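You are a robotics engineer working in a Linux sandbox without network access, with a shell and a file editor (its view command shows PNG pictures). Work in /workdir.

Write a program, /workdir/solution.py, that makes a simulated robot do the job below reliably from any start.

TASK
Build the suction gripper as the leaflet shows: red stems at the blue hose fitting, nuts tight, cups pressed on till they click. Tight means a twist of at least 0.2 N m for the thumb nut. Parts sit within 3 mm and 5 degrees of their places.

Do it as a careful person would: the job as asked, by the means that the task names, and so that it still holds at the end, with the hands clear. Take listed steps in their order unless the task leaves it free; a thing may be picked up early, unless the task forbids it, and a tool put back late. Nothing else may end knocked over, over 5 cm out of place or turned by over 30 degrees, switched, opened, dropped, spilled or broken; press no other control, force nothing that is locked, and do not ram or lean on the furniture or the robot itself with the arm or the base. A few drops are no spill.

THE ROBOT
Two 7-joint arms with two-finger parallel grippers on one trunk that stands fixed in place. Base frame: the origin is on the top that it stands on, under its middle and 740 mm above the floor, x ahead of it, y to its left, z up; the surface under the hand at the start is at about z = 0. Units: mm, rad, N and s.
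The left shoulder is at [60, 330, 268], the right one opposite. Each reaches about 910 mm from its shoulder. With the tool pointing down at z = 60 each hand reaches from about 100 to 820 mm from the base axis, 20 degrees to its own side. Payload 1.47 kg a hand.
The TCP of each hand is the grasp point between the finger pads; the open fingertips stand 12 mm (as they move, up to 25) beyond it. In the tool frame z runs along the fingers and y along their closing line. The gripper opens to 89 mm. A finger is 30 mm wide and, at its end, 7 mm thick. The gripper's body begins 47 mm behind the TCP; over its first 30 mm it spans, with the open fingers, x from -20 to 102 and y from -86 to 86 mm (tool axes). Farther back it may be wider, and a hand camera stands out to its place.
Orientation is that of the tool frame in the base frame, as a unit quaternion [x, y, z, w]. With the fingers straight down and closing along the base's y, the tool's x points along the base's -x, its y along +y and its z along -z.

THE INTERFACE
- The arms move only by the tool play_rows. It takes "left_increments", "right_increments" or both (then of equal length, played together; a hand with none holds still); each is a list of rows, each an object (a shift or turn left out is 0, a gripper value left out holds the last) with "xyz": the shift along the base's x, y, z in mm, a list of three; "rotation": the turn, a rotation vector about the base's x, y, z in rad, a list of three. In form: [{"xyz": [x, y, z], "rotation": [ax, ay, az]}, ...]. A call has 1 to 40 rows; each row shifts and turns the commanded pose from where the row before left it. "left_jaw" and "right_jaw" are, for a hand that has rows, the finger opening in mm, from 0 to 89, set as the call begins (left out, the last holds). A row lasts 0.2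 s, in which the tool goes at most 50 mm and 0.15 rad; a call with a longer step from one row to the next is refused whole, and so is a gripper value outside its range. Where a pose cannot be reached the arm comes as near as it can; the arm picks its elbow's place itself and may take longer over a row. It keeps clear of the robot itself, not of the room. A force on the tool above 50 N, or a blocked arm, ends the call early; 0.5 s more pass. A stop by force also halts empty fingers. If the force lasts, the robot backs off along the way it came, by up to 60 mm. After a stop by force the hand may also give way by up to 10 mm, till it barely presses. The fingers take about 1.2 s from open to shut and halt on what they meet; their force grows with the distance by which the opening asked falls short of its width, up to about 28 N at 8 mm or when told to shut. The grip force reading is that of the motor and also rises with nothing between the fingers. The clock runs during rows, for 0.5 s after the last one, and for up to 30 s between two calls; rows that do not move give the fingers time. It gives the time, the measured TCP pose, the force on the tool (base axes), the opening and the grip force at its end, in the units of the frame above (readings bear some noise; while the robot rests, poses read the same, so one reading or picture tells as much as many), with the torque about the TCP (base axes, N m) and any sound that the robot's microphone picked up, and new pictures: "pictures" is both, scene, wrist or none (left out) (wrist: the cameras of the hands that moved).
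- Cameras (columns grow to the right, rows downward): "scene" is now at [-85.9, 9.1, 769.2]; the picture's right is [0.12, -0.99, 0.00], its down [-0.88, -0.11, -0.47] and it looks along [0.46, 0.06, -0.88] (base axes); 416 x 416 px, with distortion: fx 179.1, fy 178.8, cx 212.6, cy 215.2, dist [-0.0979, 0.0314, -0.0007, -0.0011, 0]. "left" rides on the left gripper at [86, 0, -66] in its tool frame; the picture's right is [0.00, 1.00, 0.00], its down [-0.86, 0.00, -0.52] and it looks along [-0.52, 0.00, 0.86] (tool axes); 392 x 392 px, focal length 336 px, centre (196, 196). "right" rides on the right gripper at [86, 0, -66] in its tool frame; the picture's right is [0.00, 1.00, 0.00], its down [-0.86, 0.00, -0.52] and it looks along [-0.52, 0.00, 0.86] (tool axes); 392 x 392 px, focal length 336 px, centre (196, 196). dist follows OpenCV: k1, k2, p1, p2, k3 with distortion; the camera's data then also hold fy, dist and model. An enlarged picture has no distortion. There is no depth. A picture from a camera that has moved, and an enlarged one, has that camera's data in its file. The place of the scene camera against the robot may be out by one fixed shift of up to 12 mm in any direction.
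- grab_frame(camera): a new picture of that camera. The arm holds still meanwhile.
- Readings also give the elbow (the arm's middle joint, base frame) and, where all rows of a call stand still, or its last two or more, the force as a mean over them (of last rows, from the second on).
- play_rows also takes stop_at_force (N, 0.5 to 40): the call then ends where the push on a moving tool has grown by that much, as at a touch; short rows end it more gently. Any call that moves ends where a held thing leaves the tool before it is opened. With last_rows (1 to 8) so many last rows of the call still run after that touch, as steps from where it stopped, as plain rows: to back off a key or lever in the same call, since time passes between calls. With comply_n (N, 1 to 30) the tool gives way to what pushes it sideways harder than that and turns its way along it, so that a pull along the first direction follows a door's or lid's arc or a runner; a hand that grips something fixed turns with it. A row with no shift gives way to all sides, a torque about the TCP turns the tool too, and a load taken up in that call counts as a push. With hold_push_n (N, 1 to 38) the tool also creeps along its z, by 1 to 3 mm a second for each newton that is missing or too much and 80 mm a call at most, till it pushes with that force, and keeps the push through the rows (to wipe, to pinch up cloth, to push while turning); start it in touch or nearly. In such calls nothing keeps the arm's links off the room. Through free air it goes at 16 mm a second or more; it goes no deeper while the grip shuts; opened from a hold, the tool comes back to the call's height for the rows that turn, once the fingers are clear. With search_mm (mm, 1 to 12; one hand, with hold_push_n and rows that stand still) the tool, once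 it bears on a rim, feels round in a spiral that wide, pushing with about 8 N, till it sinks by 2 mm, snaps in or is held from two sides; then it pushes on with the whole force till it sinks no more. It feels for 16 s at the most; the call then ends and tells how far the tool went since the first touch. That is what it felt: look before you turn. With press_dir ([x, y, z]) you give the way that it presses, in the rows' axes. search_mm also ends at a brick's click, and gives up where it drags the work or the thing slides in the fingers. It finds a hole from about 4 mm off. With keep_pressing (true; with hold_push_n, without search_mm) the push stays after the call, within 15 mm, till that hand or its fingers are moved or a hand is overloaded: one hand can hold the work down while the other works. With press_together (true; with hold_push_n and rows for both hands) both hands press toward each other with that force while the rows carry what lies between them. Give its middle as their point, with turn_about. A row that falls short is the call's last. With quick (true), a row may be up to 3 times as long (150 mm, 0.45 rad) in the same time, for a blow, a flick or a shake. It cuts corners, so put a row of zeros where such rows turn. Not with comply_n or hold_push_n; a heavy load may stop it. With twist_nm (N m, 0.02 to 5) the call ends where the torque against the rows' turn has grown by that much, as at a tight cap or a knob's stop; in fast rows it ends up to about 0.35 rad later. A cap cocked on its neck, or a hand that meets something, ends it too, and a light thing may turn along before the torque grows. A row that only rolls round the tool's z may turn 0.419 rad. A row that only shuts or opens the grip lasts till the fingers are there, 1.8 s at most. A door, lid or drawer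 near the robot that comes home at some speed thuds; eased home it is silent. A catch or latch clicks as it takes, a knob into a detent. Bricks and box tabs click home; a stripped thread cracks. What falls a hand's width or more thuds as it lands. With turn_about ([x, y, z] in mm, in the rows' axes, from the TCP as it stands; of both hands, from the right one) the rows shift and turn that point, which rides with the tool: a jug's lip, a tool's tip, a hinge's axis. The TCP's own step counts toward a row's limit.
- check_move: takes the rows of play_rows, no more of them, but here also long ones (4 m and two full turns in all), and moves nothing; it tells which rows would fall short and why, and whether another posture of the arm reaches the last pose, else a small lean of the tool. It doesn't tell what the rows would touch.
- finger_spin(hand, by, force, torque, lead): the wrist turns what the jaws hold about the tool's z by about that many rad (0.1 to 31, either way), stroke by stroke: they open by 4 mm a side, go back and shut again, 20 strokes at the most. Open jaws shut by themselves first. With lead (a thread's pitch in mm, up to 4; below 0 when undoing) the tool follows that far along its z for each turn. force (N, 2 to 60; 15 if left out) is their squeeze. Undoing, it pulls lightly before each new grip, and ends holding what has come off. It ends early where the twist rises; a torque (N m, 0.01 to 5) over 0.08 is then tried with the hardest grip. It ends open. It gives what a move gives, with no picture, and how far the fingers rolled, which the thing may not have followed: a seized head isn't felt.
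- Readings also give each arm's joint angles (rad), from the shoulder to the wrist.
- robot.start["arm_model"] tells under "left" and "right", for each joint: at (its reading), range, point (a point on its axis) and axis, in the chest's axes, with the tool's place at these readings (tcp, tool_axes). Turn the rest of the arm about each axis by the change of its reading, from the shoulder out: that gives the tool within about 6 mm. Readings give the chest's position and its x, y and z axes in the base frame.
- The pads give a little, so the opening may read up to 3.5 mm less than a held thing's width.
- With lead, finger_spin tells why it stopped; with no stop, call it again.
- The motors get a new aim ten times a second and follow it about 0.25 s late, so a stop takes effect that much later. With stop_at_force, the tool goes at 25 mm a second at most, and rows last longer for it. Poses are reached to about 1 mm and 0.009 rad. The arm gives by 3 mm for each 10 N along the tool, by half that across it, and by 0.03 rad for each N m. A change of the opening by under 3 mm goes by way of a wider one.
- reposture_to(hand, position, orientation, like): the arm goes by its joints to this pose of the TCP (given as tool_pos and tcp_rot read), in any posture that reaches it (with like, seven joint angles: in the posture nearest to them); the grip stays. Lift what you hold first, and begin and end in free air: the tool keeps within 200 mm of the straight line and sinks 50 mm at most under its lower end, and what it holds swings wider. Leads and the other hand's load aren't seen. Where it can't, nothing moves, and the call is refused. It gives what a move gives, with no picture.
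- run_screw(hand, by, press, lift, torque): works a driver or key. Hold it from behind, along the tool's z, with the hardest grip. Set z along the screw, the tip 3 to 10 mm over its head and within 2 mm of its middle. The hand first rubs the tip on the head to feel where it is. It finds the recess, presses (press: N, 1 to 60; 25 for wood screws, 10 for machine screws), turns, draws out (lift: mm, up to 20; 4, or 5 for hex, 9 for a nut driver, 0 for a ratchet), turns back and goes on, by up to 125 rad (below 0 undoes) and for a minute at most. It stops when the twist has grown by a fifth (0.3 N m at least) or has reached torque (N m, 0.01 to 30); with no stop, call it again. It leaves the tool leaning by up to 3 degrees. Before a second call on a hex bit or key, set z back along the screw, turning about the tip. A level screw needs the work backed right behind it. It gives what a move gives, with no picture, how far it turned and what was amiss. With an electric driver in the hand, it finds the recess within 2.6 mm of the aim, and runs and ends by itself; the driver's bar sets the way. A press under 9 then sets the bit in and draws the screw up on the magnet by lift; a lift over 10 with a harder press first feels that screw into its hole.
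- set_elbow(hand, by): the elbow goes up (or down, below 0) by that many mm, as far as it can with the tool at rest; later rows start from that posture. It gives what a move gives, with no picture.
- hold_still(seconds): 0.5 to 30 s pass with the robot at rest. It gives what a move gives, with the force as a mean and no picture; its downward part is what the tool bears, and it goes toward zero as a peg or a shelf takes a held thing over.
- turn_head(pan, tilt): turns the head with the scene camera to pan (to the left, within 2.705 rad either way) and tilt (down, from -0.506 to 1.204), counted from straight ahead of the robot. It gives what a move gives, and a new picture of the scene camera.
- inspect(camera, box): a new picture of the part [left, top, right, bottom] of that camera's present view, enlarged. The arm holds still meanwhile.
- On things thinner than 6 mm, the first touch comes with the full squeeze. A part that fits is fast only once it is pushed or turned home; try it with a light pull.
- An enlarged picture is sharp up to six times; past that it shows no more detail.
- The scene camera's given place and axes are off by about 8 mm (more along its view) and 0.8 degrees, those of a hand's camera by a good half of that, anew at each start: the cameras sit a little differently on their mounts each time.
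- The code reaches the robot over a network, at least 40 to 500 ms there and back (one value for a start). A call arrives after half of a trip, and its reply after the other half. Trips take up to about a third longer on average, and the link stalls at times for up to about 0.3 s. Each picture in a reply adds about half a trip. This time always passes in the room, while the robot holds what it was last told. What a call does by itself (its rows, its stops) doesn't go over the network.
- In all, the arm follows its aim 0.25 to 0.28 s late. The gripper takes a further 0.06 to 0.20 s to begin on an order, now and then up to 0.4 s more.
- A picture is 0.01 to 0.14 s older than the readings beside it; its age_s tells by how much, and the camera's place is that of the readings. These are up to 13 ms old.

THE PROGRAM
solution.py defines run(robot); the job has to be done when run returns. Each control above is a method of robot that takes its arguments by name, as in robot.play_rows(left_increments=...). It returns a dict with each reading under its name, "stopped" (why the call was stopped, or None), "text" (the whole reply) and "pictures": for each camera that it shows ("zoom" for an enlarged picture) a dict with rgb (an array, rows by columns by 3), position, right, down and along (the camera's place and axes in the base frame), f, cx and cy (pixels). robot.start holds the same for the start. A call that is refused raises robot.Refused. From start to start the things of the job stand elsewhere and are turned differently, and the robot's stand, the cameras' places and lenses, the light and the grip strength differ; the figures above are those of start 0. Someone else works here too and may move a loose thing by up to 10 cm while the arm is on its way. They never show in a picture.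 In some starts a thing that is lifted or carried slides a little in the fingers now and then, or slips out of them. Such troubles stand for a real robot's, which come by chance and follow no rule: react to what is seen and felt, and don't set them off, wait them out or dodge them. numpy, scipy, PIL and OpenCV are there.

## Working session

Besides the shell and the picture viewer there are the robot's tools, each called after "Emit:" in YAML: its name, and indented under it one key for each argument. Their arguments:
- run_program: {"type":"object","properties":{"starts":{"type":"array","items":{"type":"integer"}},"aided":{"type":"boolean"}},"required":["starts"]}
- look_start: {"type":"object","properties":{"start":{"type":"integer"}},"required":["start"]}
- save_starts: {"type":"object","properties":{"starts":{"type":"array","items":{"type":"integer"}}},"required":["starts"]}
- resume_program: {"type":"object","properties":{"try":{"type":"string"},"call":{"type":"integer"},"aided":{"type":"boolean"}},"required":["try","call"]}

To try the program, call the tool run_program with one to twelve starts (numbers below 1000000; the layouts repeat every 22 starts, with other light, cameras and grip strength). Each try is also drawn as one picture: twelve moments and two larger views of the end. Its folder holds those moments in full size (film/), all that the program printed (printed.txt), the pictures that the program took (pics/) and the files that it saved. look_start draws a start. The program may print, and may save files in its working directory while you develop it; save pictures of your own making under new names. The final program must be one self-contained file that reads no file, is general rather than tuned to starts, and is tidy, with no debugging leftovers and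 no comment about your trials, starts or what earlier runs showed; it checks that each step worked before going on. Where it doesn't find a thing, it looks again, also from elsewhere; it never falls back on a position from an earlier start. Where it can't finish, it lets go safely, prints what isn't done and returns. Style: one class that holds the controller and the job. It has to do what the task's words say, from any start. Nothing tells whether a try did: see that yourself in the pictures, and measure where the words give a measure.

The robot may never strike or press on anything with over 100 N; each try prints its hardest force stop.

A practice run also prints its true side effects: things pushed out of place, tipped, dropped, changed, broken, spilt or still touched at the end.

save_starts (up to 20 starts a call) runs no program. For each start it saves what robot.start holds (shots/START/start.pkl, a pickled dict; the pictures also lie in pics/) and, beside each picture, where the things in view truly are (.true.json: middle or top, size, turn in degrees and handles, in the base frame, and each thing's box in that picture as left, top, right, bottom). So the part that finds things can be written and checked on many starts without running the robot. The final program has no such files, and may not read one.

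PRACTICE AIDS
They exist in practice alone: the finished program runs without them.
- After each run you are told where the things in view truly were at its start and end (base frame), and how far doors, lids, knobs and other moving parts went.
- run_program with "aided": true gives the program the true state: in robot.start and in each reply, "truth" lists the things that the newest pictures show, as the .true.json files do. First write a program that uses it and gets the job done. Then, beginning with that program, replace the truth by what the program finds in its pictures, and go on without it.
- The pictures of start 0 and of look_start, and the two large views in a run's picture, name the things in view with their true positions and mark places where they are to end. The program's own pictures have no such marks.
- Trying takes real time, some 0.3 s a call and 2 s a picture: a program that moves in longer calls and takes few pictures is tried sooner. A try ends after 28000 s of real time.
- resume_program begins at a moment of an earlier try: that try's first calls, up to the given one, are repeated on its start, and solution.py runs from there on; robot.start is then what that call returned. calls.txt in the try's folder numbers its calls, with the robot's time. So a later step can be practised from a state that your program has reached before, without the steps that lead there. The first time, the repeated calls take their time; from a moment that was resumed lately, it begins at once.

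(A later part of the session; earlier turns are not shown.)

```bash
cd /workdir && cat src/h_track.py
```

```text
    def survey(self):
        """Ties the head's camera to the manifold, and looks over the bench with it."""
        self.stand_clear()
        view = self.look_from_head(np.r_[self.manifold[:2], PLATE_Z], 170)
        seen = find_ports(view, self.manifold)
        if seen is not None:
            self.scene_shift = self.scene_shift + np.r_[self.manifold[:2] - seen[:2], 0]
        view = self.look_from_head(on_floor_plan(self.leaflet, 40, 0, 110), 280)
        self.leaflet = find_leaflet(view, self.manifold, self.leaflet)
        self.fixed = fixed_points(self.manifold, self.leaflet)
        self.board = find_board(self.look_from_head(on_floor_plan(self.manifold, 280, 0, 0), 300), self.manifold, self.leaflet)
        for view in self.head_views():
            self.note(view)

    def head_views(self):
        for x in (0, 350, -350):
            for y in (-130, 120):
                yield self.look_from_head(on_floor_plan(self.manifold, x, y, 0), 215)

    # ------------------------------------------------------------------------ keeping track of the loose parts
    def taken(self):
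        return [*self.fitted.values(), *(carried(part, *self.measured(hand)) for hand, part in self.held.items() if part)]

    def is_loose(self, part):
        return any(other is part for other in self.loose)

    def forget(self, part):
        self.loose = [other for other in self.loose if other is not part]

    def in_sight(self, view, part, share=0.9):
        points = part_points(part)
        shown = in_picture(view, project(view, points), 3) & ~masked(view, points)
        shown &= ~out_of_sight(view.at, points + UP, self.manifold, self.leaflet)
        return shown.mean() > share

    def note(self, view, thorough=False):
        """Brings the list of loose parts up to date with a picture."""
        close = hasattr(view, "tool")
        error = 4.0 if close else 8.0
        odd = [part for part in self.loose if close and (part.at[2] > PLATE_Z or tilt_of(part) > 0.3)
               and fit_part(part, [view], (3, 3, 1, 0.05, 0.05, 0.1)).score > 0.55]
        toppled = thorough or any(part.kind == "grey stem" and tilt_of(part) > 0.3 for part in self.loose)
        seen = detect(view, KIT, self.manifold, self.leaflet, self.taken() + odd, toppled)
        for part in [part for part in self.loose if not any(part is other for other in odd)]:
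            alike = [other for other in seen if other.kind == part.kind and separation(other, part) < 22]
            again = min(alike, key=lambda other: separation(other, part), default=None)
            seen = [other for other in seen if other is not again]
            if again is not None and again.score > (0.3 if KINDS[part.kind].hue is not None else 0.5):
                moved = np.linalg.norm(again.at - part.at) > 3 * error
                if again.score > 0.62 and (moved or error <= part.error) and self.in_sight(view, again, 0.7):
                    vars(part).update(vars(again), error=error)
            elif close and self.in_sight(view, part) and (KINDS[part.kind].hue is None or filling(part, view) < 0.2):
                covers = [other for other in self.loose + self.taken() if other is not part and other.kind != "bar"]
                if part.kind == "bar" or not any(crosses(view.at, part.at, other) for other in covers):
                    self.forget(part)
        for part in seen:
            if part.score > {"grey stem": 0.68, "bar": 0.62}.get(part.kind, 0.55) - 0.13 * thorough:
                part.error = error
                self.loose.append(part)
        if close and self.board is not None and self.in_sight(view, self.board, 0.3):
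            board = fit_part(self.board, [view], (4, 4, 0.02, 0.002, 0.002, 0.03), reaches=(8, 5, 3, 2))
            self.board = board if board.score > 0.4 else self.board

    def go_and_look(self, hand, place, distance, yaw=None, unlike=None, radius=None):
        """A view of the place, taken near this yaw and from another side than the view `unlike`; None if there is none."""
        yaw, now = self.pose(hand)[3] if yaw is None else yaw, self.pose(hand)[3]
        jaw = 89 if self.held[hand] is None else None
        boxes, points, options = self.boxes(hand, jaw), self.obstacles(), []
        for far in (1.0, 1.25, 1.55):
            for pitch in (0.0, -0.3, 0.3, -0.55):
                for aside in YAWS - np.pi:
                    axes = tool_axes(yaw + aside, pitch)
                    along = axes @ CAMERA_AXES[:, 2]
                    eye = place - distance * far * along
                    pose = np.r_[eye - axes @ CAMERA_AT, yaw + aside, pitch]
                    if strain(hand, pose) < 0.92 and (unlike is None or along @ unit(place - unlike.at) < 0.91):
                        swing = abs(wrist_roll(hand, pose) - wrist_roll(hand, np.r_[pose[:3], now, 0]))
                        cost = 0.6 * abs(aside) + 0.15 * swing + 2 * abs(pitch) + 3 * far + 2 * strain(hand, pose) ** 2
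                        options.append((cost, pose, eye))
        failed = []
        for _, pose, eye in sorted(options, key=lambda option: option[0]):
            ring = place + [[0, 0, 6], [7, 0, 0], [-7, 0, 0], [0, 7, 0], [0, -7, 0]]
            if place[2] < PLATE_Z and out_of_sight(eye, ring, self.manifold, self.leaflet).sum() > 1:
                continue
            if len(failed) < 8 and all(np.linalg.norm(eye - other) > 60 for other in failed):
                if lowest(boxes, pose) > 72 and gaps(boxes, pose, points).min() > 12:
                    if self.reach(hand, pose, jaw):
                        return self.look(hand, place if radius else None, radius)
                    failed.append(eye)
        return None

    def nearest_hand(self, place):
        return min(SHOULDER, key=lambda hand: abs(np.linalg.norm((place - SHOULDER[hand])[:2]) - 330))

    def views_of(self, place, distance, count):
        """Close views of a place, each from another side."""
        first, view = self.nearest_hand(place), None
        for k in range(count):
            for hand in (first, OTHER[first]):
                new = self.go_and_look(hand, place, distance, self.pose(hand)[3] + 2.1 * (k > 0), view)
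                if new is not None:
                    view = new
                    yield view
                    break

    def views_in_search(self, kind, near):
        """(view, whether to look hard): round `near`, from the head, and then all over the bench with the hands."""
        for again in (False, True):
            thorough = again or near is not None
            for place in [near] * (near is not None) + [np.r_[self.manifold[:2], PLATE_Z]] * again:
                yield from ((view, True) for view in self.views_of(place, 300, 3))
            self.stand_clear()
            yield from ((view, thorough) for view in self.head_views())
            side = 1 if kind in ("filter", "cup") else -1
            rows = ((-200, 0, 170), (-280, -100, 90))[again]
            places = [on_floor_plan(self.manifold, side * x, y, 0) for k, x in enumerate((230, 460, 0, -230, -460, 660, -660))
                      for y in rows[::(1, -1)[k % 2]]]
            for place in places:
                yield from ((view, thorough) for view in self.views_of(place, 330, 1))

    def count(self, kind):
        return sum(part.kind == kind for part in self.loose)

    def search(self, kind, near, most=None):
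        """Looks for one more part of this kind, in `most` pictures. Returns whether it found one."""
        known = self.count(kind)
        for view, thorough in islice(self.views_in_search(kind, near), most):
            self.note(view, thorough)
            if self.count(kind) > known:
                return True
        return False

    def track_down(self, stray):
        """Looks where a part that fell has come to rest: on the seat below it, or round there."""
        for seat in (self.seats[number] for number in self.open_seats()):
            if seat.kind == stray.kind and np.linalg.norm((seat.at - stray.at)[:2]) < 25:
                views = list(self.views_of(seat.at + UP * seat.entry / 2, 260 if seat.kind == "bar" else 180, 2))
                fits = [fit_part(make_part(seat.kind, seat.at + UP * rise, seat.axes), views, (2, 2, 3, 0.1, 0.1, 0.05))
                        for rise in np.arange(0, seat.entry + 3, 3.0) if views]
                if fits and max(fit.score for fit in fits) > 0.55:
                    self.loose.append(max(fits, key=lambda fit: fit.score))
                    return
        self.search(stray.kind, np.r_[stray.at[:2], 20], 9)

    def examine(self, part, hand, yaw=None):
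        """Measures a part and its neighbours from two sides. Returns whether it is there."""
        distance, views = 290 if part.kind == "bar" else 185, []
        yaws = [None, None] if yaw is None else [yaw + 0.9 * np.sign(wrap(self.pose(hand)[3] - yaw)), yaw]
        for yaw in yaws:
            unlike = views[0] if views else None
            view = self.go_and_look(hand, part.at, distance, yaw, unlike) or self.go_and_look(OTHER[hand], part.at, distance, None, unlike)
            if view is None:
                self.forget(part)
            else:
                self.note(view)
            if not self.is_loose(part):
                return False
            views.append(view)
        for other in self.loose:
            near = min(separation(other, part), separation(part, other)) < 85
            if other is part or near and all(self.in_sight(view, other, 0.7) for view in views):
                found = locate(other, views)
                if found.score > (0.55 if KINDS[other.kind].hue is None else 0.45):
                    vars(other).update(vars(found))
                elif other is part:
                    self.forget(part)
        for other in sorted(self.loose, key=lambda other: (other is not part, other.error)):
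            for twin in self.loose if self.is_loose(other) else ():
                if twin is not other and twin.kind == other.kind and separation(twin, other) < radius_of(other.kind):
                    self.forget(twin)
        return self.is_loose(part)
```

```bash
cd /workdir && cat src/i_handle.py
```

```text
    # ------------------------------------------------------------------------ taking and setting down
    def grips(self, part, seat, but=()):
        """The ways to take a part, the best first; `direct` ones go straight to the seat, the others back to the bench."""
        width, queue = KINDS[part.kind].width, []
        fitting = self.fitting_costs(seat) if seat is not None else {}
        relay = 2.5 + 5 * (part.kind == "bar") + 1.5 * self.balks["relay"] * (tilt_of(part) < 0.2)
        for cost, held, poses in grips_on(part, PITCHES if tilt_of(part) < 0.2 else np.arange(-6, 11) / 10):
            lean = abs(righting_pitch(held))
            plans = [(False, relay + way[0]) for way in ways_down(held, 0.3)[:1]]
            if seat is not None and lean < 0.2 and abs(held.at[0]) < 25:
                plans.append((True, 2 * lean))
            for hand, pose in ((hand, pose) for hand in SHOULDER for pose in poses):
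                effort = strain(hand, pose)
                if effort < 0.97:
                    swing = abs(wrist_roll(hand, pose) - wrist_roll(hand, self.pose(hand)))
                    total = cost + 3 * effort ** 2 + 0.1 * swing + np.linalg.norm(pose[:2] - SHOULDER[hand][:2]) / 500
                    queue += [Record(cost=total + extra + more + (fitting[hand] if direct else 0), hand=hand, pose=pose,
                                     jaw=width + spare, held=held, direct=direct)
                              for direct, extra in plans for spare, more in ((15, 0.0), (7, 0.8))]
        queue = sorted((grip.cost, k, False, grip) for k, grip in enumerate(queue))
        points, seatable = self.obstacles([part, *but]), {}
        while queue:
            cost, k, checked, grip = heapq.heappop(queue)
            if any(hand == grip.hand and np.linalg.norm((grip.pose - pose) * [1, 1, 1, 0, 160]) < 14
                   and abs(wrap(grip.pose[3] - pose[3])) < 0.4 for hand, pose in self.failed_grips):
                continue
            if checked:
                yield grip
                continue
            room = room_at(hand_boxes(width, grip.jaw), grip.pose, points, -axes_of(grip.pose)[:, 2])
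            key = grip.hand, id(grip.held)
            if room >= 0 and grip.direct and key not in seatable:
                seatable[key] = self.seat_pose(grip.hand, grip.held, seat, but=[part, *but])[1] is not None
            if room >= 0 and (not grip.direct or seatable[key]):
                heapq.heappush(queue, (cost + 4 / (1 + min(room, 10)) - 4 / 11, k, True, grip))

    def fitting_costs(self, seat):
        """For each hand, how much harder than the other one it finds it to fill this seat."""
        held = next(grips_on(seat, (0.0,)))[1]
        costs = {hand: min(self.seat_pose(hand, held, seat)[0], 20) + 2 * self.balks[hand] for hand in SHOULDER}
        return {hand: cost - min(costs.values()) for hand, cost in costs.items()}

    def best_grip(self, part, seat, but=()):
        return next(self.grips(part, seat, but), None)

    def approach(self, part, grip):
        self.failed_grips.append((grip.hand, grip.pose))
        return self.reach(grip.hand, backed_off(grip.pose, STAND_OFF[part.kind.endswith("stem")]), grip.jaw, [grip.pose])

    def take(self, part, grip):
        """From just before the part, grips it and lifts it. Returns whether the hand holds it."""
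        hand, pose, width = grip.hand, grip.pose, KINDS[part.kind].width
        way, tip = -axes_of(pose)[:, 2], np.array([0, 0, fingertip(width)])
        view = self.look(hand, *(() if part.kind == "bar" else (part.at, 45)))
        again = fit_part(part, [view], (1.0, 1.0, 0.2, 0.01, 0.01, 0.01), reaches=(2, 1.2, 1))
        if again.score < min(0.4, 0.6 * part.score):
            part.error = 8.0
            self.note(self.look(hand))
            self.glide(hand, backed_off(pose, 90))
            return False
        pose = np.r_[pose[:3] + (again.at - part.at) * [1, 1, 0], pose[3:]]
        if self.close_in(hand, pose, tip, way, (9, 0), stop_at_force=4):
            self.glide(hand, backed_off(pose, 90))
            part.error = 8.0
            return False
        self.set_jaw(hand, 0)
        held = relative(again, *self.measured(hand))
        held.at[1] = 0.0
        self.forget(part)
        if not width - 5 < self.width(hand) < width + 3:
            self.let_go(hand, grip.jaw + 6, way)
            part.error = 8.0
            self.loose.append(part)
            return False
        self.held[hand], self.taken_from[hand] = held, pose
        self.shift(hand, 6 * UP, 3)
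        self.glide(hand, backed_off(self.pose(hand), STAND_OFF[part.kind.endswith("stem")] + 50 * (part.at[2] > PLATE_Z)), 15)
        self.check_held(hand, fresh=True)
        self.failed_grips = []
        return True

    def check_held(self, hand, fresh=False):
        """Measures anew how the part sits in the fingers: a fresh grip may be off sideways, an old one may have slid."""
        held = self.held[hand]
        expected = carried(held, *self.measured(hand))
        view = self.look(hand, *(() if held.kind == "bar" else (expected.at, 16 + 0.6 * height_of(held.kind))))
        expected, closing, wide = carried(held, *view.tool), view.tool[1][:, 1], (8, 6, 4, 3, 2, 1.2, 1)
        frame = np.c_[np.cross(closing, UP), closing, UP]
        fits = [fit_part(expected, [view], (aside, 0.25, down, 0.005, tilt, 0.005), frame, reaches)
                for aside, down, tilt, reaches in ((0.4, 0.4, 0.01, (1.5, 1.2, 1)),
                                                   (4, 0.4, 0.01, wide) if fresh else (0.4, 4, 0.01, wide), (4, 4, 0.2, wide))]
        doubts = (0, 0.05, 0.07 if KINDS[held.kind].hue is None else 0.18)
        self.held[hand] = relative(fits[np.argmax([fit.score - doubt for fit, doubt in zip(fits, doubts)])], *view.tool)

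    def let_go(self, hand, jaw, way=UP, distance=45):
        self.held[hand] = None
        self.set_jaw(hand, jaw)
        self.shift(hand, 12 * way, 6)
        self.shift(hand, (distance - 12) * way, 17)

    def free_spots(self, hand, held):
        """(pose of the tool, place) for setting the held part down on the open bench, the best first."""
        boxes = hand_boxes(KINDS[held.kind].width, KINDS[held.kind].width + 14)
        points = self.obstacles()
        low = np.vstack([points[points[:, 2] < 90][:, :2], *self.cluttered])
        local = np.mgrid[-420:421:30, -300:151:30].reshape(2, -1)
        places = on_floor_plan(self.manifold, *local, 0)
        places = places[places[:, 0] > 110]
        space = cKDTree(low).query(places[:, :2])[0] - (95 if held.kind == "bar" else 0)
        here, options = self.measured(hand)[0], []
        for place, clear in zip(places[space > 50], space[space > 50]):
            own, other = [np.linalg.norm((place - SHOULDER[side])[:2]) for side in (hand, OTHER[hand])]
            cost = np.linalg.norm(place - here) / 500 + 60 / min(clear, 110) + max(0, 240 - np.linalg.norm(place)) / 60
            cost += sum(max(0, 290 - r, r - 560) for r in (own, other)) / 80 + max(0, own - other) / 120
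            options.append((cost, place))
        spots = []
        for cost, place in sorted(options, key=lambda option: option[0])[:25]:
            for extra, pitch, height in ways_down(held)[:3]:
                for yaw in YAWS[::2]:
                    pose = np.r_[place[:2] - (tool_axes(yaw, pitch) @ held.at)[:2], height, yaw, pitch]
                    swing = abs(wrist_roll(hand, pose) - wrist_roll(hand, self.pose(hand)))
                    roll = max(0.0, abs(wrist_roll(hand, pose)) - 1.0) * (abs(pitch) > 0.3)
                    if strain(hand, pose) < 0.85:
                        spots.append((cost + extra + 2 * strain(hand, pose) ** 2 + 0.1 * swing + roll, pose, place))
        for _, pose, place in sorted(spots, key=lambda spot: spot[0]):
            if all(np.linalg.norm(place[:2] - other) > 45 for other in self.cluttered) and room_at(boxes, pose, points, UP) > 10:
                yield pose, place

    def set_down(self, hand):
        """Sets the held part down on bare bench, as upright as the grip allows, or else where it came from."""
        bare = None
        for pose, place in islice(self.free_spots(hand, self.held[hand]), 12):
            if bare is None or np.linalg.norm(bare - place) > 1:
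                view = self.go_and_look(hand, place, 260, pose[3])
                if view is None or not is_bare(view, place, self.taken()):
                    self.cluttered.append(place[:2])
                    continue
                bare = place
            if self.reach(hand, pose + [0, 0, 30, 0, 0], onward=[pose]):
                self.check_held(hand)
                ways = ways_down(self.held[hand]) or [(0, *pose[[4, 2]])]
                _, pitch, height = min(ways, key=lambda way: way[0] + 12 * abs(way[1] - pose[4]))
                return self.put_down(hand, np.r_[pose[:2], height, pose[3], pitch])
        pose = self.taken_from[hand]
        if not self.reach(hand, backed_off(pose, 45) + [0, 0, 7, 0, 0]):
            raise RuntimeError("there is no place to set a part down")
        self.put_down(hand, pose)

    def put_down(self, hand, pose):
        self.glide(hand, pose + [0, 0, 7, 0, 0], 10, stop_at_force=4)
        self.shift(hand, UP * (pose[2] - 0.7 - self.measured(hand)[0][2]), 1.2, stop_at_force=2)
        part = carried(self.held[hand], *self.measured(hand))
        part.error = 8.0
        self.let_go(hand, KINDS[part.kind].width + 14, unit(UP - axes_of(pose)[:, 2]), 60)
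        self.loose.append(part)

    def in_the_way(self, part, seat):
        """A loose part that lies on this one, or that keeps the fingers from it."""
        near = [other for other in self.loose if other is not part and other.kind != "bar" and separation(other, part) < 70]
        for other in near if part.kind == "bar" else ():
            local = np.abs((part_points(other) - part.at) @ part.axes)
            if np.any(np.all(local[:, :2] < np.add(KINDS["bar"].half, 4), 1)):
                return other

        def can_take(but):
            grip = self.best_grip(part, seat, but)
            return grip is not None and (grip.direct or part.kind != "bar")

        if not near or can_take([]) or not can_take(near):
            return None
        return next((other for other in near if can_take([other])), min(near, key=lambda other: separation(other, part)))

    def fetch(self, seat):
        """Takes a part for this seat, first moving and turning it, or what is in its way, as needed. Returns the hand."""
        blocker, snags, lost_at = None, Counter(), None

        def trouble(part):
            work = np.linalg.norm(part.at - seat.at) / 300 + work_left(tilt_of(part)) / 30 + snags[id(part)]
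            return work - part.score - 1.5 * (part.at[2] > PLATE_Z)

        for _ in range(20):
            if not self.count(seat.kind) and not self.search(seat.kind, lost_at):
                raise RuntimeError(f"no {seat.kind} is to be found")
            part = blocker or min((part for part in self.loose if part.kind == seat.kind), key=trouble)
            aim = None if blocker else seat
            grip, blocker = self.best_grip(part, aim), None
            if not self.examine(part, grip.hand if grip else self.nearest_hand(part.at), grip and grip.pose[3]):
                lost_at = part.at
                continue
            snags[id(part)] += 0.3
            blocker = self.in_the_way(part, aim)
            if blocker:
                continue
            grip = next((grip for grip in islice(self.grips(part, aim), 16) if self.approach(part, grip)), None)
            if grip is None:
                self.failed_grips = []
            elif self.take(part, grip):
                if grip.direct:
                    return grip.hand
                self.balks["relay"] += tilt_of(part) < 0.2 and aim is not None
                self.set_down(grip.hand)
        raise RuntimeError(f"no {seat.kind} could be picked up")
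```

```bash
cd /workdir && cat src/j_job.py src/z_run.py
```

```text
    # ------------------------------------------------------------------------ putting the parts in
    def seat_pose(self, hand, held, seat, yaws=None, but=()):
        """The best tool pose that has the held part in its seat, as (cost, pose); the pose is None if there is none."""
        width, points = KINDS[held.kind].width, self.obstacles(but)
        pitch, best = righting_pitch(held), (np.inf, None)
        if yaws is None:
            yaws = heading(seat.axes[:, 0]) + (np.array([0, np.pi]) if seat.kind == "bar" else YAWS)
        for yaw in yaws:
            pose = np.r_[seat.at - tool_axes(yaw, pitch) @ held.at, yaw, pitch]
            effort = max(strain(hand, pose), strain(hand, pose + [0, 0, seat.entry + 15, 0, 0]))
            roll = wrist_roll(hand, pose)
            cost = 2 * effort ** 2 + 12 * max(0, effort - 0.9) + 0.1 * abs(roll - wrist_roll(hand, self.pose(hand))) + abs(roll) * (seat.kind == "nut")
            if effort < 1.12 + 0.08 * (len(yaws) == 1) and cost < best[0]:
                room = room_at(hand_boxes(width, width + 9), pose + [0, 0, FREE_FALL * (seat.kind == "filter"), 0, 0], points, UP)
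                if room > -1 - (len(yaws) == 1):
                    best = min(best, (cost + 3 / (2 + min(room, 10)), pose), key=lambda option: option[0])
        return best

    def above_seat(self, hand, seat):
        return carried(self.held[hand], *self.measured(hand)).at[2] - seat.at[2]

    def bring(self, hand, seat):
        """Carries the held part to just above where it enters. Returns whether it got there."""
        yaws = list(heading(seat.axes[:, 0]) + (np.array([0, np.pi]) if seat.kind == "bar" else YAWS))
        there = False
        for _ in range(5):
            pose = self.seat_pose(hand, self.held[hand], seat, yaws)[1]
            there = pose is not None and self.reach(hand, pose + [0, 0, seat.entry + 14, 0, 0], onward=[pose])
            if there or pose is None:
                break
            yaws = [yaw for yaw in yaws if abs(wrap(yaw - pose[3])) > 0.4]
        self.check_held(hand)
        if not there:
            self.balks[hand] += 1
            return False
        held = self.held[hand]
        along = held.axes[:, 0] @ tool_axes(0, pose[4]).T
        final = self.seat_pose(hand, held, seat, [pose[3] - np.arctan(along[1] / along[0]) * (seat.kind == "bar")])[1]
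        if final is None or abs(final[4] - pose[4]) > 0.3:
            return False
        foot = held.at - UP @ axes_of(final) * height_of(held.kind) / 2
        return not self.close_in(hand, final, foot, UP, seat.entry + np.array([8, 4, 1.5]), stop_at_force=5)

    def lower(self, hand, seat, rest):
        """Lowers the held part to `rest` above its seat, giving way where it rubs. Returns whether it got there."""
        for force in (4, 6, 6, 8, 8):
            before = self.above_seat(hand, seat)
            self.shift(hand, -UP * (before - rest + 2), 1.5, stop_at_force=force)
            now = self.above_seat(hand, seat)
            if now < rest + 1.2 or now > before - 1:
                break
        return now < rest + 1.2

    def press(self, hand, force, **options):
        self.play(hand, [(np.zeros(3), np.zeros(3))] * 4, hold_push_n=force, press_dir=(-UP).tolist(), **options)

    def put_in(self, hand, seat, feel):
        """Brings the held part home, a nut to the start of its thread; with `feel`, it may feel round for the hole."""
        rest, self.sounds = THREAD * (seat.kind == "nut"), ""
        if self.lower(hand, seat, rest):
            self.press(hand, 6)
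        elif feel:
            self.press(hand, 8, search_mm=3)
        if seat.kind == "cup" and "snap" not in self.sounds and self.above_seat(hand, seat) < BARB - 2:
            self.press(hand, 18)
        home = -3 < self.above_seat(hand, seat) - rest < 1.5 + FREE_FALL * (seat.kind == "filter")
        return home and (seat.kind != "cup" or "snap" in self.sounds)

    def roll_range(self, hand, pose):
        """The highest and the lowest yaw to which the hand can roll from this pose."""
        boxes, points, ends = self.boxes(hand)[2:], self.obstacles(), []
        for way in (0.2, -0.2):
            end = pose
            for step in (pose + [0, 0, 0, k * way, 0] for k in range(1, 26)):
                within = np.sign(way) * (wrist_roll(hand, pose) + step[3] - pose[3]) < 2.5
                if not within or gaps(boxes, step, points).min() < 4 or self.elbow_room(hand, [step]) < -25:
                    break
                end = step
            ends.append(end[3])
        return ends

    def twist_home(self, hand, by):
        """With the hardest grip, turns a snug nut slowly on. Returns whether it bore a twist well over the one asked."""
        for twist in (1.6 * TIGHT, 1.3 * TIGHT):
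            self.set_jaw(hand, 0)
            if "torque" in (self.roll(hand, by, 0, 0.02, twist_nm=twist) or ""):
                return self.width(hand) > KINDS["nut"].width - 5
            self.set_jaw(hand, KINDS["nut"].width + 6)
        return False

    def tighten(self, hand, seat):
        """Starts the held nut on its thread, runs it down stroke by stroke and twists it. Returns whether it is tight."""
        self.play(hand, [(np.zeros(3), -0.13 * UP)] * 12, hold_push_n=4, twist_nm=0.15,
                  turn_about=(self.measured(hand)[1] @ self.held[hand].at).tolist())
        width, self.held[hand], snug = KINDS["nut"].width, None, False
        self.set_jaw(hand, width + 10)
        middle = np.array([0, 0, fingertip(width) - 4])
        pose = np.r_[seat.at + UP * middle[2], self.pose(hand)[3], 0]
        self.close_in(hand, pose, middle, UP, (0,))
        first, last = self.roll_range(hand, pose)
        for _ in range(int(3 * np.pi * THREAD / LEAD / max(first - last, 1)) + 4):
            self.roll(hand, first - self.pose(hand)[3], width + 10)
            self.close_in(hand, np.r_[pose[:3], first, 0], middle, UP, (0,))
            if snug and self.twist_home(hand, -min(0.6, (first - last) / 2)):
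                return True
            snug = self.roll(hand, last - self.pose(hand)[3], width - 4, twist_nm=TIGHT / 2)
        return False

    def install(self, number):
        """One go at filling a seat. Returns whether the part was left in it."""
        seat = self.seats[number]
        hand = self.fetch(seat)
        for attempt in range(3):
            if not self.bring(hand, seat):
                break
            if self.put_in(hand, seat, feel=attempt > 0 or seat.kind != "bar"):
                fast = seat.kind != "nut" or self.tighten(hand, seat)
                self.let_go(hand, KINDS[seat.kind].width + 9, UP, max(45, seat.entry + 20))
                self.fitted[number] = seat
                if self.confirm(hand, number) and not fast:
                    self.slack_nuts += 1
                return number in self.fitted
            self.shift(hand, UP * max(5.0, seat.entry + 14 - self.above_seat(hand, seat)), 3)
        self.check_held(hand)
        self.set_down(hand)
        return False

    # ------------------------------------------------------------------------ checking the work
    def confirm(self, hand, number):
        """Looks whether a part is in its seat, in doubt from other sides too; if it is not, the seat is open again."""
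        seat = self.seats[number]
        distance, radius = (250, None) if seat.kind == "bar" else (170, 50)
        view = self.look(hand, seat.at if radius else None, radius)
        for yaw in (*(self.pose(hand)[3] + np.array([1.0, -1.0, 2.5])), None):
            if view is not None and sits_in(seat, view):
                return True
            if yaw is not None:
                view = self.go_and_look(hand, seat.at, distance, yaw, view, radius)
        del self.fitted[number]
        self.strays.append(seat)
        return False

    def review(self):
        """Confirms all the fitted parts that are not yet covered."""
        middle = np.r_[self.manifold[:2], PLATE_Z + 20]
        numbers = [number for number, seat in self.fitted.items() if seat.cover not in self.fitted]
        first = self.nearest_hand(middle)
        hand = next((hand for hand in (first, OTHER[first]) if numbers and self.go_and_look(hand, middle, 270)), first)
        for number in numbers:
            self.confirm(hand, number)

    # ------------------------------------------------------------------------ the job
    def build(self):
        self.find_bench()
        for hand in sorted(SHOULDER, key=lambda hand: np.linalg.norm(self.pose(hand)[:2] - self.manifold[:2])):
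            self.calibrate(hand)
        self.survey()
        self.seats = seats_on(self.manifold)
        self.fill_seats()

    def open_seats(self):
        return [number for number in range(len(self.seats)) if number not in self.fitted]

    def fill_seats(self):
        setbacks = 0
        while self.open_seats():
            number = self.open_seats()[0]
            try:
                done = self.install(number)
            except InterruptedError:
                done = False
                self.lift_empty_hands()
            setbacks += not done
            if setbacks > 25:
                raise RuntimeError(f"a {self.seats[number].kind} would not go into its place")
            if done:
                self.balks.clear()
            if not done or number in STEP_ENDS:
                self.review()
            while self.strays:
                self.track_down(self.strays.pop(0))

    def lift_empty_hands(self):
        for hand in SHOULDER:
            if self.held[hand] is None and self.pose(hand)[2] < 150:
                self.let_go(hand, self.width(hand) + 9, UP, 70)

    def withdraw(self):
        """Sets down what is still held, and takes both hands clear of the work."""
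        for hand in SHOULDER:
            if self.held[hand] is not None:
                with suppress(InterruptedError):
                    self.set_down(hand)
        self.lift_empty_hands()
        if self.fixed is not None:
            self.stand_clear()

    def run(self):
        for step in (self.build, self.withdraw):
            try:
                step()
            except (RuntimeError, self.robot.Refused) as trouble:
                print(f"Stopped: {trouble}.")
        missing = [self.seats[number].kind for number in self.open_seats()] if self.seats else ["all parts"]
        print("Not fitted: " + ", ".join(missing) + "." if missing else "All parts of the suction gripper are fitted.")
        if self.slack_nuts:
            print(f"Not shown to be tight: {self.slack_nuts} of the nuts.")


def run(robot):
    Builder(robot).run()
```

```bash
cd /workdir && cat src/e_detect.py src/f_room.py
```

```text
def on_bench(points, manifold):
    """Whether the points lie on the stretch of bench where the kit is laid out."""
    local = (points - np.r_[manifold[:2], 0]) @ turn(UP * manifold[2])
    return (np.abs(local[..., 0]) < 760) & (np.abs(local[..., 1]) < 380)


def crosses(eye, point, part):
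    """Whether the line of sight to a point runs through a part."""
    return np.linalg.norm(np.cross(part_points(part) - eye, unit(point - eye)), axis=1).min() < 3.0


def separation(part, other):
    """The distance from a part's middle to another's; a bar counts along its whole length."""
    local = (part.at - other.at) @ other.axes
    return np.linalg.norm(local - [np.clip(local[0], -95, 95) * (other.kind == "bar"), 0, 0])


def merit(part):
    """The score, less a little for the rarer ways to lie."""
    return part.score - (tilt_of(part) > 0.5) * (0.02 if part.kind == "cup" else 0.15)


def find_board(view, manifold, leaflet):
    """The pale parts board, if the picture shows it."""
    x, y = KINDS["board"].half
    rims = [((x / 2 - 4, 0), (i * x / 2, j * y), (0, 4 * j)) for i, j in CORNERS]
    rims += [((0, y / 2 - 4), (i * x, j * y / 2), (4 * i, 0)) for i, j in CORNERS]

    def rate(flat):
        steps = [box_mean(flat, 4, *size, *np.subtract(place, out)) - box_mean(flat, 4, *size, *np.add(place, out))
                 for size, place, out in rims]
        slope = np.hypot(*np.gradient(flat))
        return np.sqrt(np.clip(steps, 0, 0.15)).mean(0) * (1.3 - box_mean(np.minimum(slope / 0.06, 1), 4, x - 12, y - 12))

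    middle = on_plane(view, np.full(2, len(view.rgb) / 2), SLAB_Z)
    boards = []
    for _, pose in scan(view, [log_grey(view)], middle, 280, SLAB_Z, 4.0, np.arange(0, np.pi, 0.05), rate)[:60]:
        board = make_part("board", np.r_[pose[:2], SLAB_Z / 2], turn(UP * pose[2]))
        if out_of_sight(view.at, part_points(board), manifold, leaflet).mean() < 0.15:
            boards.append(fit_part(board, [view], RESTING, reaches=(7, 5, 3, 2)))
    return max((board for board in boards if board.score > 0.55), key=merit, default=None)


def floors_at(view, pixel, manifold, taken):
    """The heights of what a part seen at this pixel may rest on: the manifold's plate, a bar on it, or else the bench."""
    tops = [(np.r_[manifold[:2], PLATE_Z], turn(UP * manifold[2]), PLATE_HALF)]
    tops += [(bar.at + UP * SLAB_Z / 2, bar.axes, KINDS["bar"].half) for bar in taken if bar.kind == "bar"]
    return [at[2] for at, axes, half in tops
            if np.all(np.abs((on_plane(view, pixel, at[2] + 8) - at) @ axes)[:2] < np.add(half, 3))] or [0.0]


def detect(view, kinds, manifold, leaflet, taken=(), toppled=False):
    """The loose parts of these kinds that a picture shows, the surest first.

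    taken: the parts that are accounted for. toppled: whether grey stems may be lying.
    """
    found = []
    for kind in kinds:
        if kind == "bar":
            corners = on_plane(view, np.array([[0.2, 0.25], [0.8, 0.25], [0.2, 0.8], [0.8, 0.8]]) * len(view.rgb), SLAB_Z)
            middle = corners.mean(0)
            bars = find_bars(view, middle, min(1.3 * np.linalg.norm(corners - middle, axis=1).max(), 260))
            found += [bar for bar in bars if out_of_sight(view.at, part_points(bar), manifold, leaflet).mean() < 0.3]
            continue
        for pixel, reach, floor in ((pixel, reach, floor) for pixel, reach in candidates(view, kind)
                                    for floor in floors_at(view, pixel, manifold, taken)):
            place = on_plane(view, pixel, floor + min(height_of(kind) / 2, 12))[None]
            if np.linalg.norm(place - view.at) > 1100 or not on_bench(place, manifold)[0]:
                continue
            if out_of_sight(view.at, place, manifold, leaflet)[0] or masked(view, place)[0]:
                continue
            guesses = match(view, kind, pixel, reach, floor, toppled or KINDS[kind].hue is not None)
            found += [fit_part(guess, [view], RESTING) for guess in guesses[:4] if guess.score > max(0.2, 0.8 * guesses[0].score)]
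    kept = []
    for part in sorted(found, key=lambda part: -merit(part)):
        alike = [other for other in [*taken, *kept] if other.kind == part.kind]
        before = [other for other in [*taken, *kept] if other.kind != "bar" or any(other is t for t in taken)]
        if part.score < 0.3 or any(separation(part, other) < 1.6 * radius_of(part.kind) for other in alike):
            continue
        if part.kind == "bar" or merit(part) > 0.75 or not any(crosses(view.at, part.at, other) for other in before):
            kept.append(part)
    return kept


def locate(part, views):
    """A part's pose from views on different sides, whatever it rests on and however it lies."""
    if KINDS[part.kind].half:
        return fit_part(part, views, (8, 8, 2, 0.01, 0.02, 0.1), part.axes, reaches=(6, 4, 3, 2, 1.2, 1))
    floor, guesses = part.at[2] - hang(part.kind, part.axes), [part]
    for view in views[-2:]:
        reach = 12 * view.f / np.linalg.norm(part.at - view.at)
        for z in (0.0, SLAB_Z) if floor < 25 else (floor,):
            guesses += match(view, part.kind, project(view, part.at), reach, z)[:4]
    fits = sorted((fit_part(guess, views, (5, 5, 3, 0.15, 0.15, 0.3)) for guess in guesses), key=lambda p: -p.score)

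    def support(fit):
        inner = [edges.borne for edges in (seek_edges(fit, view, 1.5, grey=True) for view in views) if edges is not None]
        sunk = max(0.0, hang(fit.kind, fit.axes) - fit.at[2] - 1)
        return merit(fit) + 0.6 * np.mean([borne.mean() for borne in inner] or [0]) - 0.1 * sunk

    best = max((fit for fit in fits if fit.score >= fits[0].score - 0.15), key=support)
    if np.sin(tilt_of(best)) < 0.2:
        upright = make_part(best.kind, best.at, np.diag([1, *np.sign(best.axes[2, [2, 2]])]))
        upright = fit_part(upright, views, (5, 5, 3, 0.002, 0.002, 1), reaches=(2, 1.2, 1))
        best = upright if upright.score > best.score - 0.1 else best
    for z in (0.0, SLAB_Z, PLATE_Z, PLATE_Z + SPACER + SLAB_Z):
        if abs(best.at[2] - hang(best.kind, best.axes) - z) < 1.8:
            best.at[2] = z + hang(best.kind, best.axes)
            best = fit_part(best, views, RESTING, reaches=(1.2, 1))
    return best


def is_bare(view, place, taken):
    """Whether the picture shows plain bench round a place."""
    grey, places, seen = top_view(view, log_grey(view), (*place[:2], 0), 44, 44, 0, 1.0)
    points = places.reshape(-1, 3)
    seen = seen.ravel() & (np.linalg.norm(points - place, axis=1) < 44) & ~masked(view, points)
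    for part in taken:
        if np.linalg.norm(part.at - view.at) < 200:
            seen &= cKDTree(rays(view, project(view, part_points(part)))).query(unit(points - view.at))[0] > 0.04
    seen = ndimage.binary_erosion(seen.reshape(grey.shape), iterations=4)
    slope = ndimage.gaussian_gradient_magnitude(grey, 1.0)
    return seen.sum() > 2000 and np.sum(slope[seen] > 0.04) < 12


# ---------------------------------------------------------------------------- room for the hand
# A tool pose is (x, y, z, yaw, pitch), see tool_axes. Obstacles are clouds of points.
def axes_of(pose):
    return tool_axes(pose[3], pose[4])


def backed_off(pose, distance):
    return np.r_[pose[:3] - distance * axes_of(pose)[:, 2], pose[3:]]


def fingertip(width):
    """How far the fingertips stand beyond the TCP at this opening."""
    return np.sqrt(55.0 ** 2 - (width / 2 - 9.0) ** 2) - 29.7


def hand_boxes(shut, opened):
    """The hand as boxes (low and high corners, tool frame, y >= 0) while it moves between two openings."""
    inner, outer, tip = shut / 2, opened / 2, fingertip(min(max(shut, 18.0), opened))
    return np.array([[[-15.4, inner, -15], [15.4, outer + 7.5, tip]],
                     [[-10, inner, -20], [10, outer + 14.5, tip - 11]],
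                     [[-16, inner - 2, -47], [16, outer + 20, -10]],
                     [[-8, 0, -47], [8, outer + 36, -25]],
                     [[-8, 0, -75], [8, min(outer + 53, 87), -38]],
                     [[-29, 0, -85], [29, 55, -44]],
                     [[-40, 0, -175], [40, 56, -85]],
                     [[-59, 0, -123], [-30, 20, -80]],
                     [[70, 0, -103], [110, 17, -57]],
                     [[30, 0, -130], [85, 10, -80]],
                     [[-52, 0, -300], [52, 52, -175]]], float)


def box_corners(boxes):
    return np.array([[b[i, 0], s * b[1, 1], b[k, 2]] for b in boxes for i in (0, 1) for s in (-1, 1) for k in (0, 1)])


def gaps(boxes, pose, points):
    """For each box of the hand, its distance to the nearest point."""
    q = (points - pose[:3]) @ axes_of(pose)
    q[:, 1] = np.abs(q[:, 1])
    q = q[(np.abs(q[:, 0]) < 170) & (q[:, 1] < 150) & (q[:, 2] < 130) & (q[:, 2] > -360)]
    if not len(q):
        return np.full(len(boxes), 60.0)
    outside = np.maximum(boxes[:, None, 0] - q, q - boxes[:, None, 1])
    return (np.linalg.norm(np.maximum(outside, 0), axis=2) + np.minimum(outside.max(2), 0)).min(1)


def lowest(boxes, pose):
    return pose[2] + (box_corners(boxes) @ axes_of(pose)[2]).min()


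def block_points(pose, half_x, half_y, heights, spacing, x=0.0, y=0.0):
    """The top of a block at the last height, and its outline at the others."""
    gx, gy = np.meshgrid(np.linspace(-half_x, half_x, int(2 * half_x / spacing) + 2),
                         np.linspace(-half_y, half_y, int(2 * half_y / spacing) + 2))
    rim = (np.abs(gx) == half_x) | (np.abs(gy) == half_y)
    layers = [on_floor_plan(pose, x + gx[rim], y + gy[rim], z) for z in heights[:-1]]
    return np.vstack(layers + [on_floor_plan(pose, x + gx.ravel(), y + gy.ravel(), heights[-1])])


def tube_points(start, end, radius, spacing):
    start, end = np.asarray(start, float), np.asarray(end, float)
    across = cross_axes(unit(end - start))
    angles = np.linspace(0, 2 * np.pi, max(8, int(2 * np.pi * radius / spacing)), endpoint=False)
    ring = radius * np.c_[np.cos(angles), np.sin(angles)] @ across
    line = np.linspace(start, end, int(np.linalg.norm(end - start) / spacing) + 2)
    return np.vstack([(line[:, None] + ring).reshape(-1, 3), end + ring / 2, end])


def cross_axes(axis):
    first = unit(np.cross(axis, UP if abs(axis[2]) < 0.9 else [1.0, 0.0, 0.0]))
    return np.array([first, np.cross(axis, first)])


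def wall_behind(leaflet, manifold):
    """Pose of the wall that the leaflet leans on; its x points into the wall."""
    back = on_floor_plan(leaflet, 2 * LEAFLET_DEPTH, 0, 0)
    return np.r_[back[:2], manifold[2] + np.pi / 2 * np.sign(np.sin(leaflet[2] - manifold[2]))]


def fixed_points(manifold, leaflet):
    """The manifold, the leaflet with the wall behind it, and the robot's own feet and mast."""
    clouds = [block_points(manifold, *PLATE_HALF, (27, 38, PLATE_Z), 7), block_points(manifold, 60, 60, (8, 12), 8),
              tube_points(*on_floor_plan(manifold, np.array([110, 144]), 0, 38), 10, 6)]
    for i, j in CORNERS:
        foot = on_floor_plan(manifold, i * STUD_X, j * ROW_Y, PLATE_Z)
        clouds += [tube_points(foot, foot + UP * SPACER, 6.5, 5), tube_points(foot, foot + UP * STUD, 3, 5)]
    x, y = [g.ravel() for g in np.meshgrid(np.linspace(-1, 1, 41), np.linspace(-1, 1, 31))]
    clouds.append(on_floor_plan(leaflet, (1 + x) * LEAFLET_DEPTH, y * LEAFLET_HALF, (1 - np.abs(x)) * LEAFLET_Z))
    y, z = [g.ravel() for g in np.meshgrid(np.arange(-900, 901, 25), np.arange(0, 751, 25))]
    clouds.append(on_floor_plan(wall_behind(leaflet, manifold), 0, y, z))
    for shoulder in SHOULDER.values():
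        foot = shoulder * [1, 1, 0]
        clouds += [tube_points(foot, foot + UP * 10, 66, 9), tube_points(foot, foot + UP * 330, 56, 14),
                   block_points((*foot[:2], 0), 35, 32, (20, 45, 70), 12, x=-85)]
    clouds += [tube_points([0, 0, 0], [0, 0, 12], 48, 9), tube_points([-10, 0, 0], [-10, 0, 760], 36, 14)]
    return np.vstack(clouds)


def wrist_place(hand, pose):
    along = axes_of(pose)[:, 2]
    out = pose[:3] - 247 * along - SHOULDER[hand]
    return SHOULDER[hand] + out - 76 * unit(out - (out @ along) * along)


def limbs(hand, pose, elbow=None):
    """Points along an arm, four each for the upper arm, forearm, wrist, hand and camera. By default the elbow is up."""
    shoulder, wrist = SHOULDER[hand], wrist_place(hand, pose)
    if elbow is None:
        span, out = np.linalg.norm(wrist - shoulder), unit(wrist - shoulder)
        along = np.clip((UPPER_ARM ** 2 - FOREARM ** 2 + span ** 2) / (2 * span), -UPPER_ARM, UPPER_ARM)
        elbow = shoulder + along * out + np.sqrt(UPPER_ARM ** 2 - along ** 2) * unit(UP - out[2] * out)
    joints = np.array([shoulder, elbow, wrist, *pose[:3] + [[0, 0, -247], [0, 0, -30], [70, 0, -80]] @ axes_of(pose).T])
    return np.linspace(joints[:-1], joints[1:], 5, axis=1)[:, 1:].reshape(-1, 3)


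def wrist_roll(hand, pose):
    """How far the last joint is from the middle of its range, with the elbow straight up."""
    return wrap(pose[3] - heading(pose[:3] - 150 * axes_of(pose)[:, 2] - SHOULDER[hand]) + np.pi)


def strain(hand, pose):
    """0 for an easy pose of the arm, 1 at the edge of what it can do."""
    out = wrist_place(hand, pose) - SHOULDER[hand]
    span, roll = np.linalg.norm(out), abs(wrist_roll(hand, pose))
    ends = pose[:3] + np.array([[0, 0, -200], [110, 0, -80]]) @ axes_of(pose).T
    body, camera = np.linalg.norm((ends - SHOULDER[OTHER[hand]])[:, :2], axis=1)
    low_wrist = (pose[4] * np.cos(roll) - 0.6) / 0.45
    return max(0.0, (span - 560) / 72, (260 - span) / 130, (150 - np.hypot(*out[:2])) / 90, (roll - 2.1) / 0.85,
               (260 - body) / 65, (200 - camera) / 65, low_wrist)


def eased(start, end, step):
    """Poses from start to end, slow at both ends, no more than `step` mm or 0.14 rad apart."""
    span = max(np.linalg.norm(end[:3] - start[:3]) / step, np.linalg.norm(end[3:] - start[3:]) / 0.14)
    if span < 0.4:
        return [end]
    count = int(np.ceil(span + 1.2))
    speed = np.minimum(1.0, 0.4 + 0.6 * np.minimum(np.arange(count), np.arange(count)[::-1]))
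    return list(start + np.outer(np.cumsum(speed) / speed.sum(), end - start))


# ---------------------------------------------------------------------------- ways to hold a part
CLEARANCE = np.array([1.5, 1.5, 3, 3, 4, 4, 5, 5, 5, 5, 8])
YAWS = np.arange(24) * np.pi / 12
STAND_OFF = (32, 45)
PITCHES = (0.0, -0.25, 0.25, -0.45, 0.45, -0.58, 0.6, -0.68, 0.8, 0.95)


def room_at(boxes, pose, points, way):
    """What is left over the needed clearance, at a pose and on the way out of it."""
    points = points[np.linalg.norm(points - pose[:3], axis=1) < 400]
    room = 60.0 if lowest(boxes[2:], pose) > 4 else -1.0
    for distance in (0, 12, 28, 50):
        if room < 0:
            break
        room = min(room, (gaps(boxes, np.r_[pose[:3] + distance * way, pose[3:]], points) - CLEARANCE).min())
    return room


def grips_on(part, pitches):
    """The ways in which the pads can close on the part without touching what it lies on.

    Yields (cost, the part in the tool frame, the tool poses that hold it so).
    """
    spec, axis = KINDS[part.kind], part.axes[:, 2]
    (low, high), tip = spec.grip, fingertip(spec.width)
    zone = part.at + np.outer(np.linspace(low, high, 13) - height_of(part.kind) / 2, axis)
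    floor = max(0.0, part.at[2] - hang(part.kind, part.axes))
    stands = np.sin(tilt_of(part)) < 0.12
    all_round = stands and not spec.half
    own, shut = part_points(part), hand_boxes(spec.width + 4, spec.width + 4)

    def grip(yaw, pitch, offset, zone):
        square = stands and pitch == 0
        depth = (high - low) / 2 if square else np.clip((high - low) / 2, 6, 8)
        pose = np.r_[zone[6] - tool_axes(yaw, pitch) @ [offset, 0, tip - depth], yaw, pitch]
        pose = backed_off(pose, max(0.0, floor + 1.5 - lowest(shut[:1], pose)) / np.cos(pitch))
        for rise in (0, 4, 8):
            local = (zone - pose[:3] - UP * rise) @ axes_of(pose)
            covered = np.mean((np.abs(local[:, 0]) < 14) & (local[:, 2] < tip - 2) & (local[:, 2] > -12)) * (high - low)
            if covered > 3.5 and (square or gaps(shut, pose, own - UP * rise).min() > 0.5):
                return 0.06 * abs(offset) + abs(pitch) + 0.2 * max(0.0, min(high - low - 2.5, 11) - covered), pose + [0, 0, rise, 0, 0]
        return None, None

    offsets = (0, 5, -5, 9, -9) if stands else (0, 4, -4, 8, -8, 12, -12, 16, -16)
    off_centres = (0, 35, -35, 55, -55, 75, -75) if spec.half else (0,)
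    for yaw in (0.0,) if all_round else heading(part.axes[:, 0] if spec.half else axis) + np.array([0, np.pi]):
        for off_centre, pitch, offset in product(off_centres, pitches, offsets):
            cost, pose = grip(yaw, pitch, offset, zone + off_centre * part.axes[:, 0])
            if pose is not None:
                yield cost + abs(off_centre) / 15, relative(part, pose[:3], axes_of(pose)), [
                    np.r_[zone[6] + turn(UP * more) @ (pose[:3] - zone[6]), yaw + more, pitch]
                    for more in (YAWS if all_round else (0.0,))]


def righting_pitch(held):
    """The pitch of the tool at which the held part stands upright."""
    pitch = np.arctan2(held.axes[0, 2], -held.axes[2, 2])
    return (pitch + 0.9) % np.pi - 0.9 if held.kind in ("filter", "bar") else pitch


def ways_down(held, slant=0.4):
    """(cost, pitch, height of the TCP) for setting a held part down, the more upright the better.

    slant: how far it may be left to tip into its resting position.
    """
    spec = KINDS[held.kind]
    boxes = hand_boxes(spec.width, spec.width + 14)
    ways = []
    for pitch in np.arange(-0.7, 1.16, 0.05).round(2):
        pose = np.array([0, 0, 0, 0, pitch])
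        part = carried(held, pose[:3], axes_of(pose))
        height = hang(part.kind, part.axes) - part.at[2]
        drop = max(0.0, 1.2 - height - lowest(boxes[:2], pose), 5 - height - lowest(boxes[2:], pose))
        tilts = spec.tilts
        rest = tilts[np.argmin(np.abs(tilts - tilt_of(part)) - 0.1 * (tilts == 0))]
        amiss = abs(rest - tilt_of(part))
        if drop < 20 * slant + 2 and amiss < slant:
            ways.append((work_left(rest) + 8 * amiss + 0.35 * drop + 0.5 * abs(pitch) + 6 * max(0, -0.45 - pitch, pitch - 0.9),
                         pitch, height + drop))
    return sorted(ways)


def work_left(tilt):
    return np.interp(tilt, (0, 0.15, 0.5, 1.6, 3.2), (0, 0, 7, 9, 18))


def seats_on(manifold):
    """The parts in their places, in the leaflet's order.

    entry: how far above its place a part first meets another. cover: the number of the seat that hides it later.
    """
    def seat(kind, x, y, foot, entry, cover=None):
        part = make_part(kind, on_floor_plan(manifold, x, y, PLATE_Z + foot + height_of(kind) / 2), turn(UP * manifold[2]))
        part.entry, part.cover = entry, cover
        return part

    stems, corners = {1: "red stem", -1: "grey stem"}, list(enumerate(CORNERS))
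    seats = [seat("filter", i * PORT_X, j * ROW_Y, -PORT_DEPTH, PORT_DEPTH, 4 + k) for k, (i, j) in corners]
    seats += [seat(stems[i], i * PORT_X, j * ROW_Y, 0, height_of("filter") - PORT_DEPTH, 8 + k % 2) for k, (i, j) in corners]
    seats += [seat("bar", 0, j * ROW_Y, SPACER, height_of("red stem") - SPACER, 10 + k) for k, (i, j) in corners[:2]]
    seats += [seat("nut", i * STUD_X, j * ROW_Y, SPACER + SLAB_Z, STUD - SPACER - SLAB_Z) for i, j in CORNERS]
    return seats + [seat("cup", i * PORT_X, j * ROW_Y, height_of(stems[i]) - BARB, BARB) for i, j in CORNERS[::-1]]


def sits_in(seat, view):
    found = fit_part(seat, [view], (0.5, 0.5, 4, 0.03, 0.03, 0.02))
    return found.score > 0.55 and np.linalg.norm(found.at - seat.at) < 2.7 and tilt_of(found) < 0.08
```

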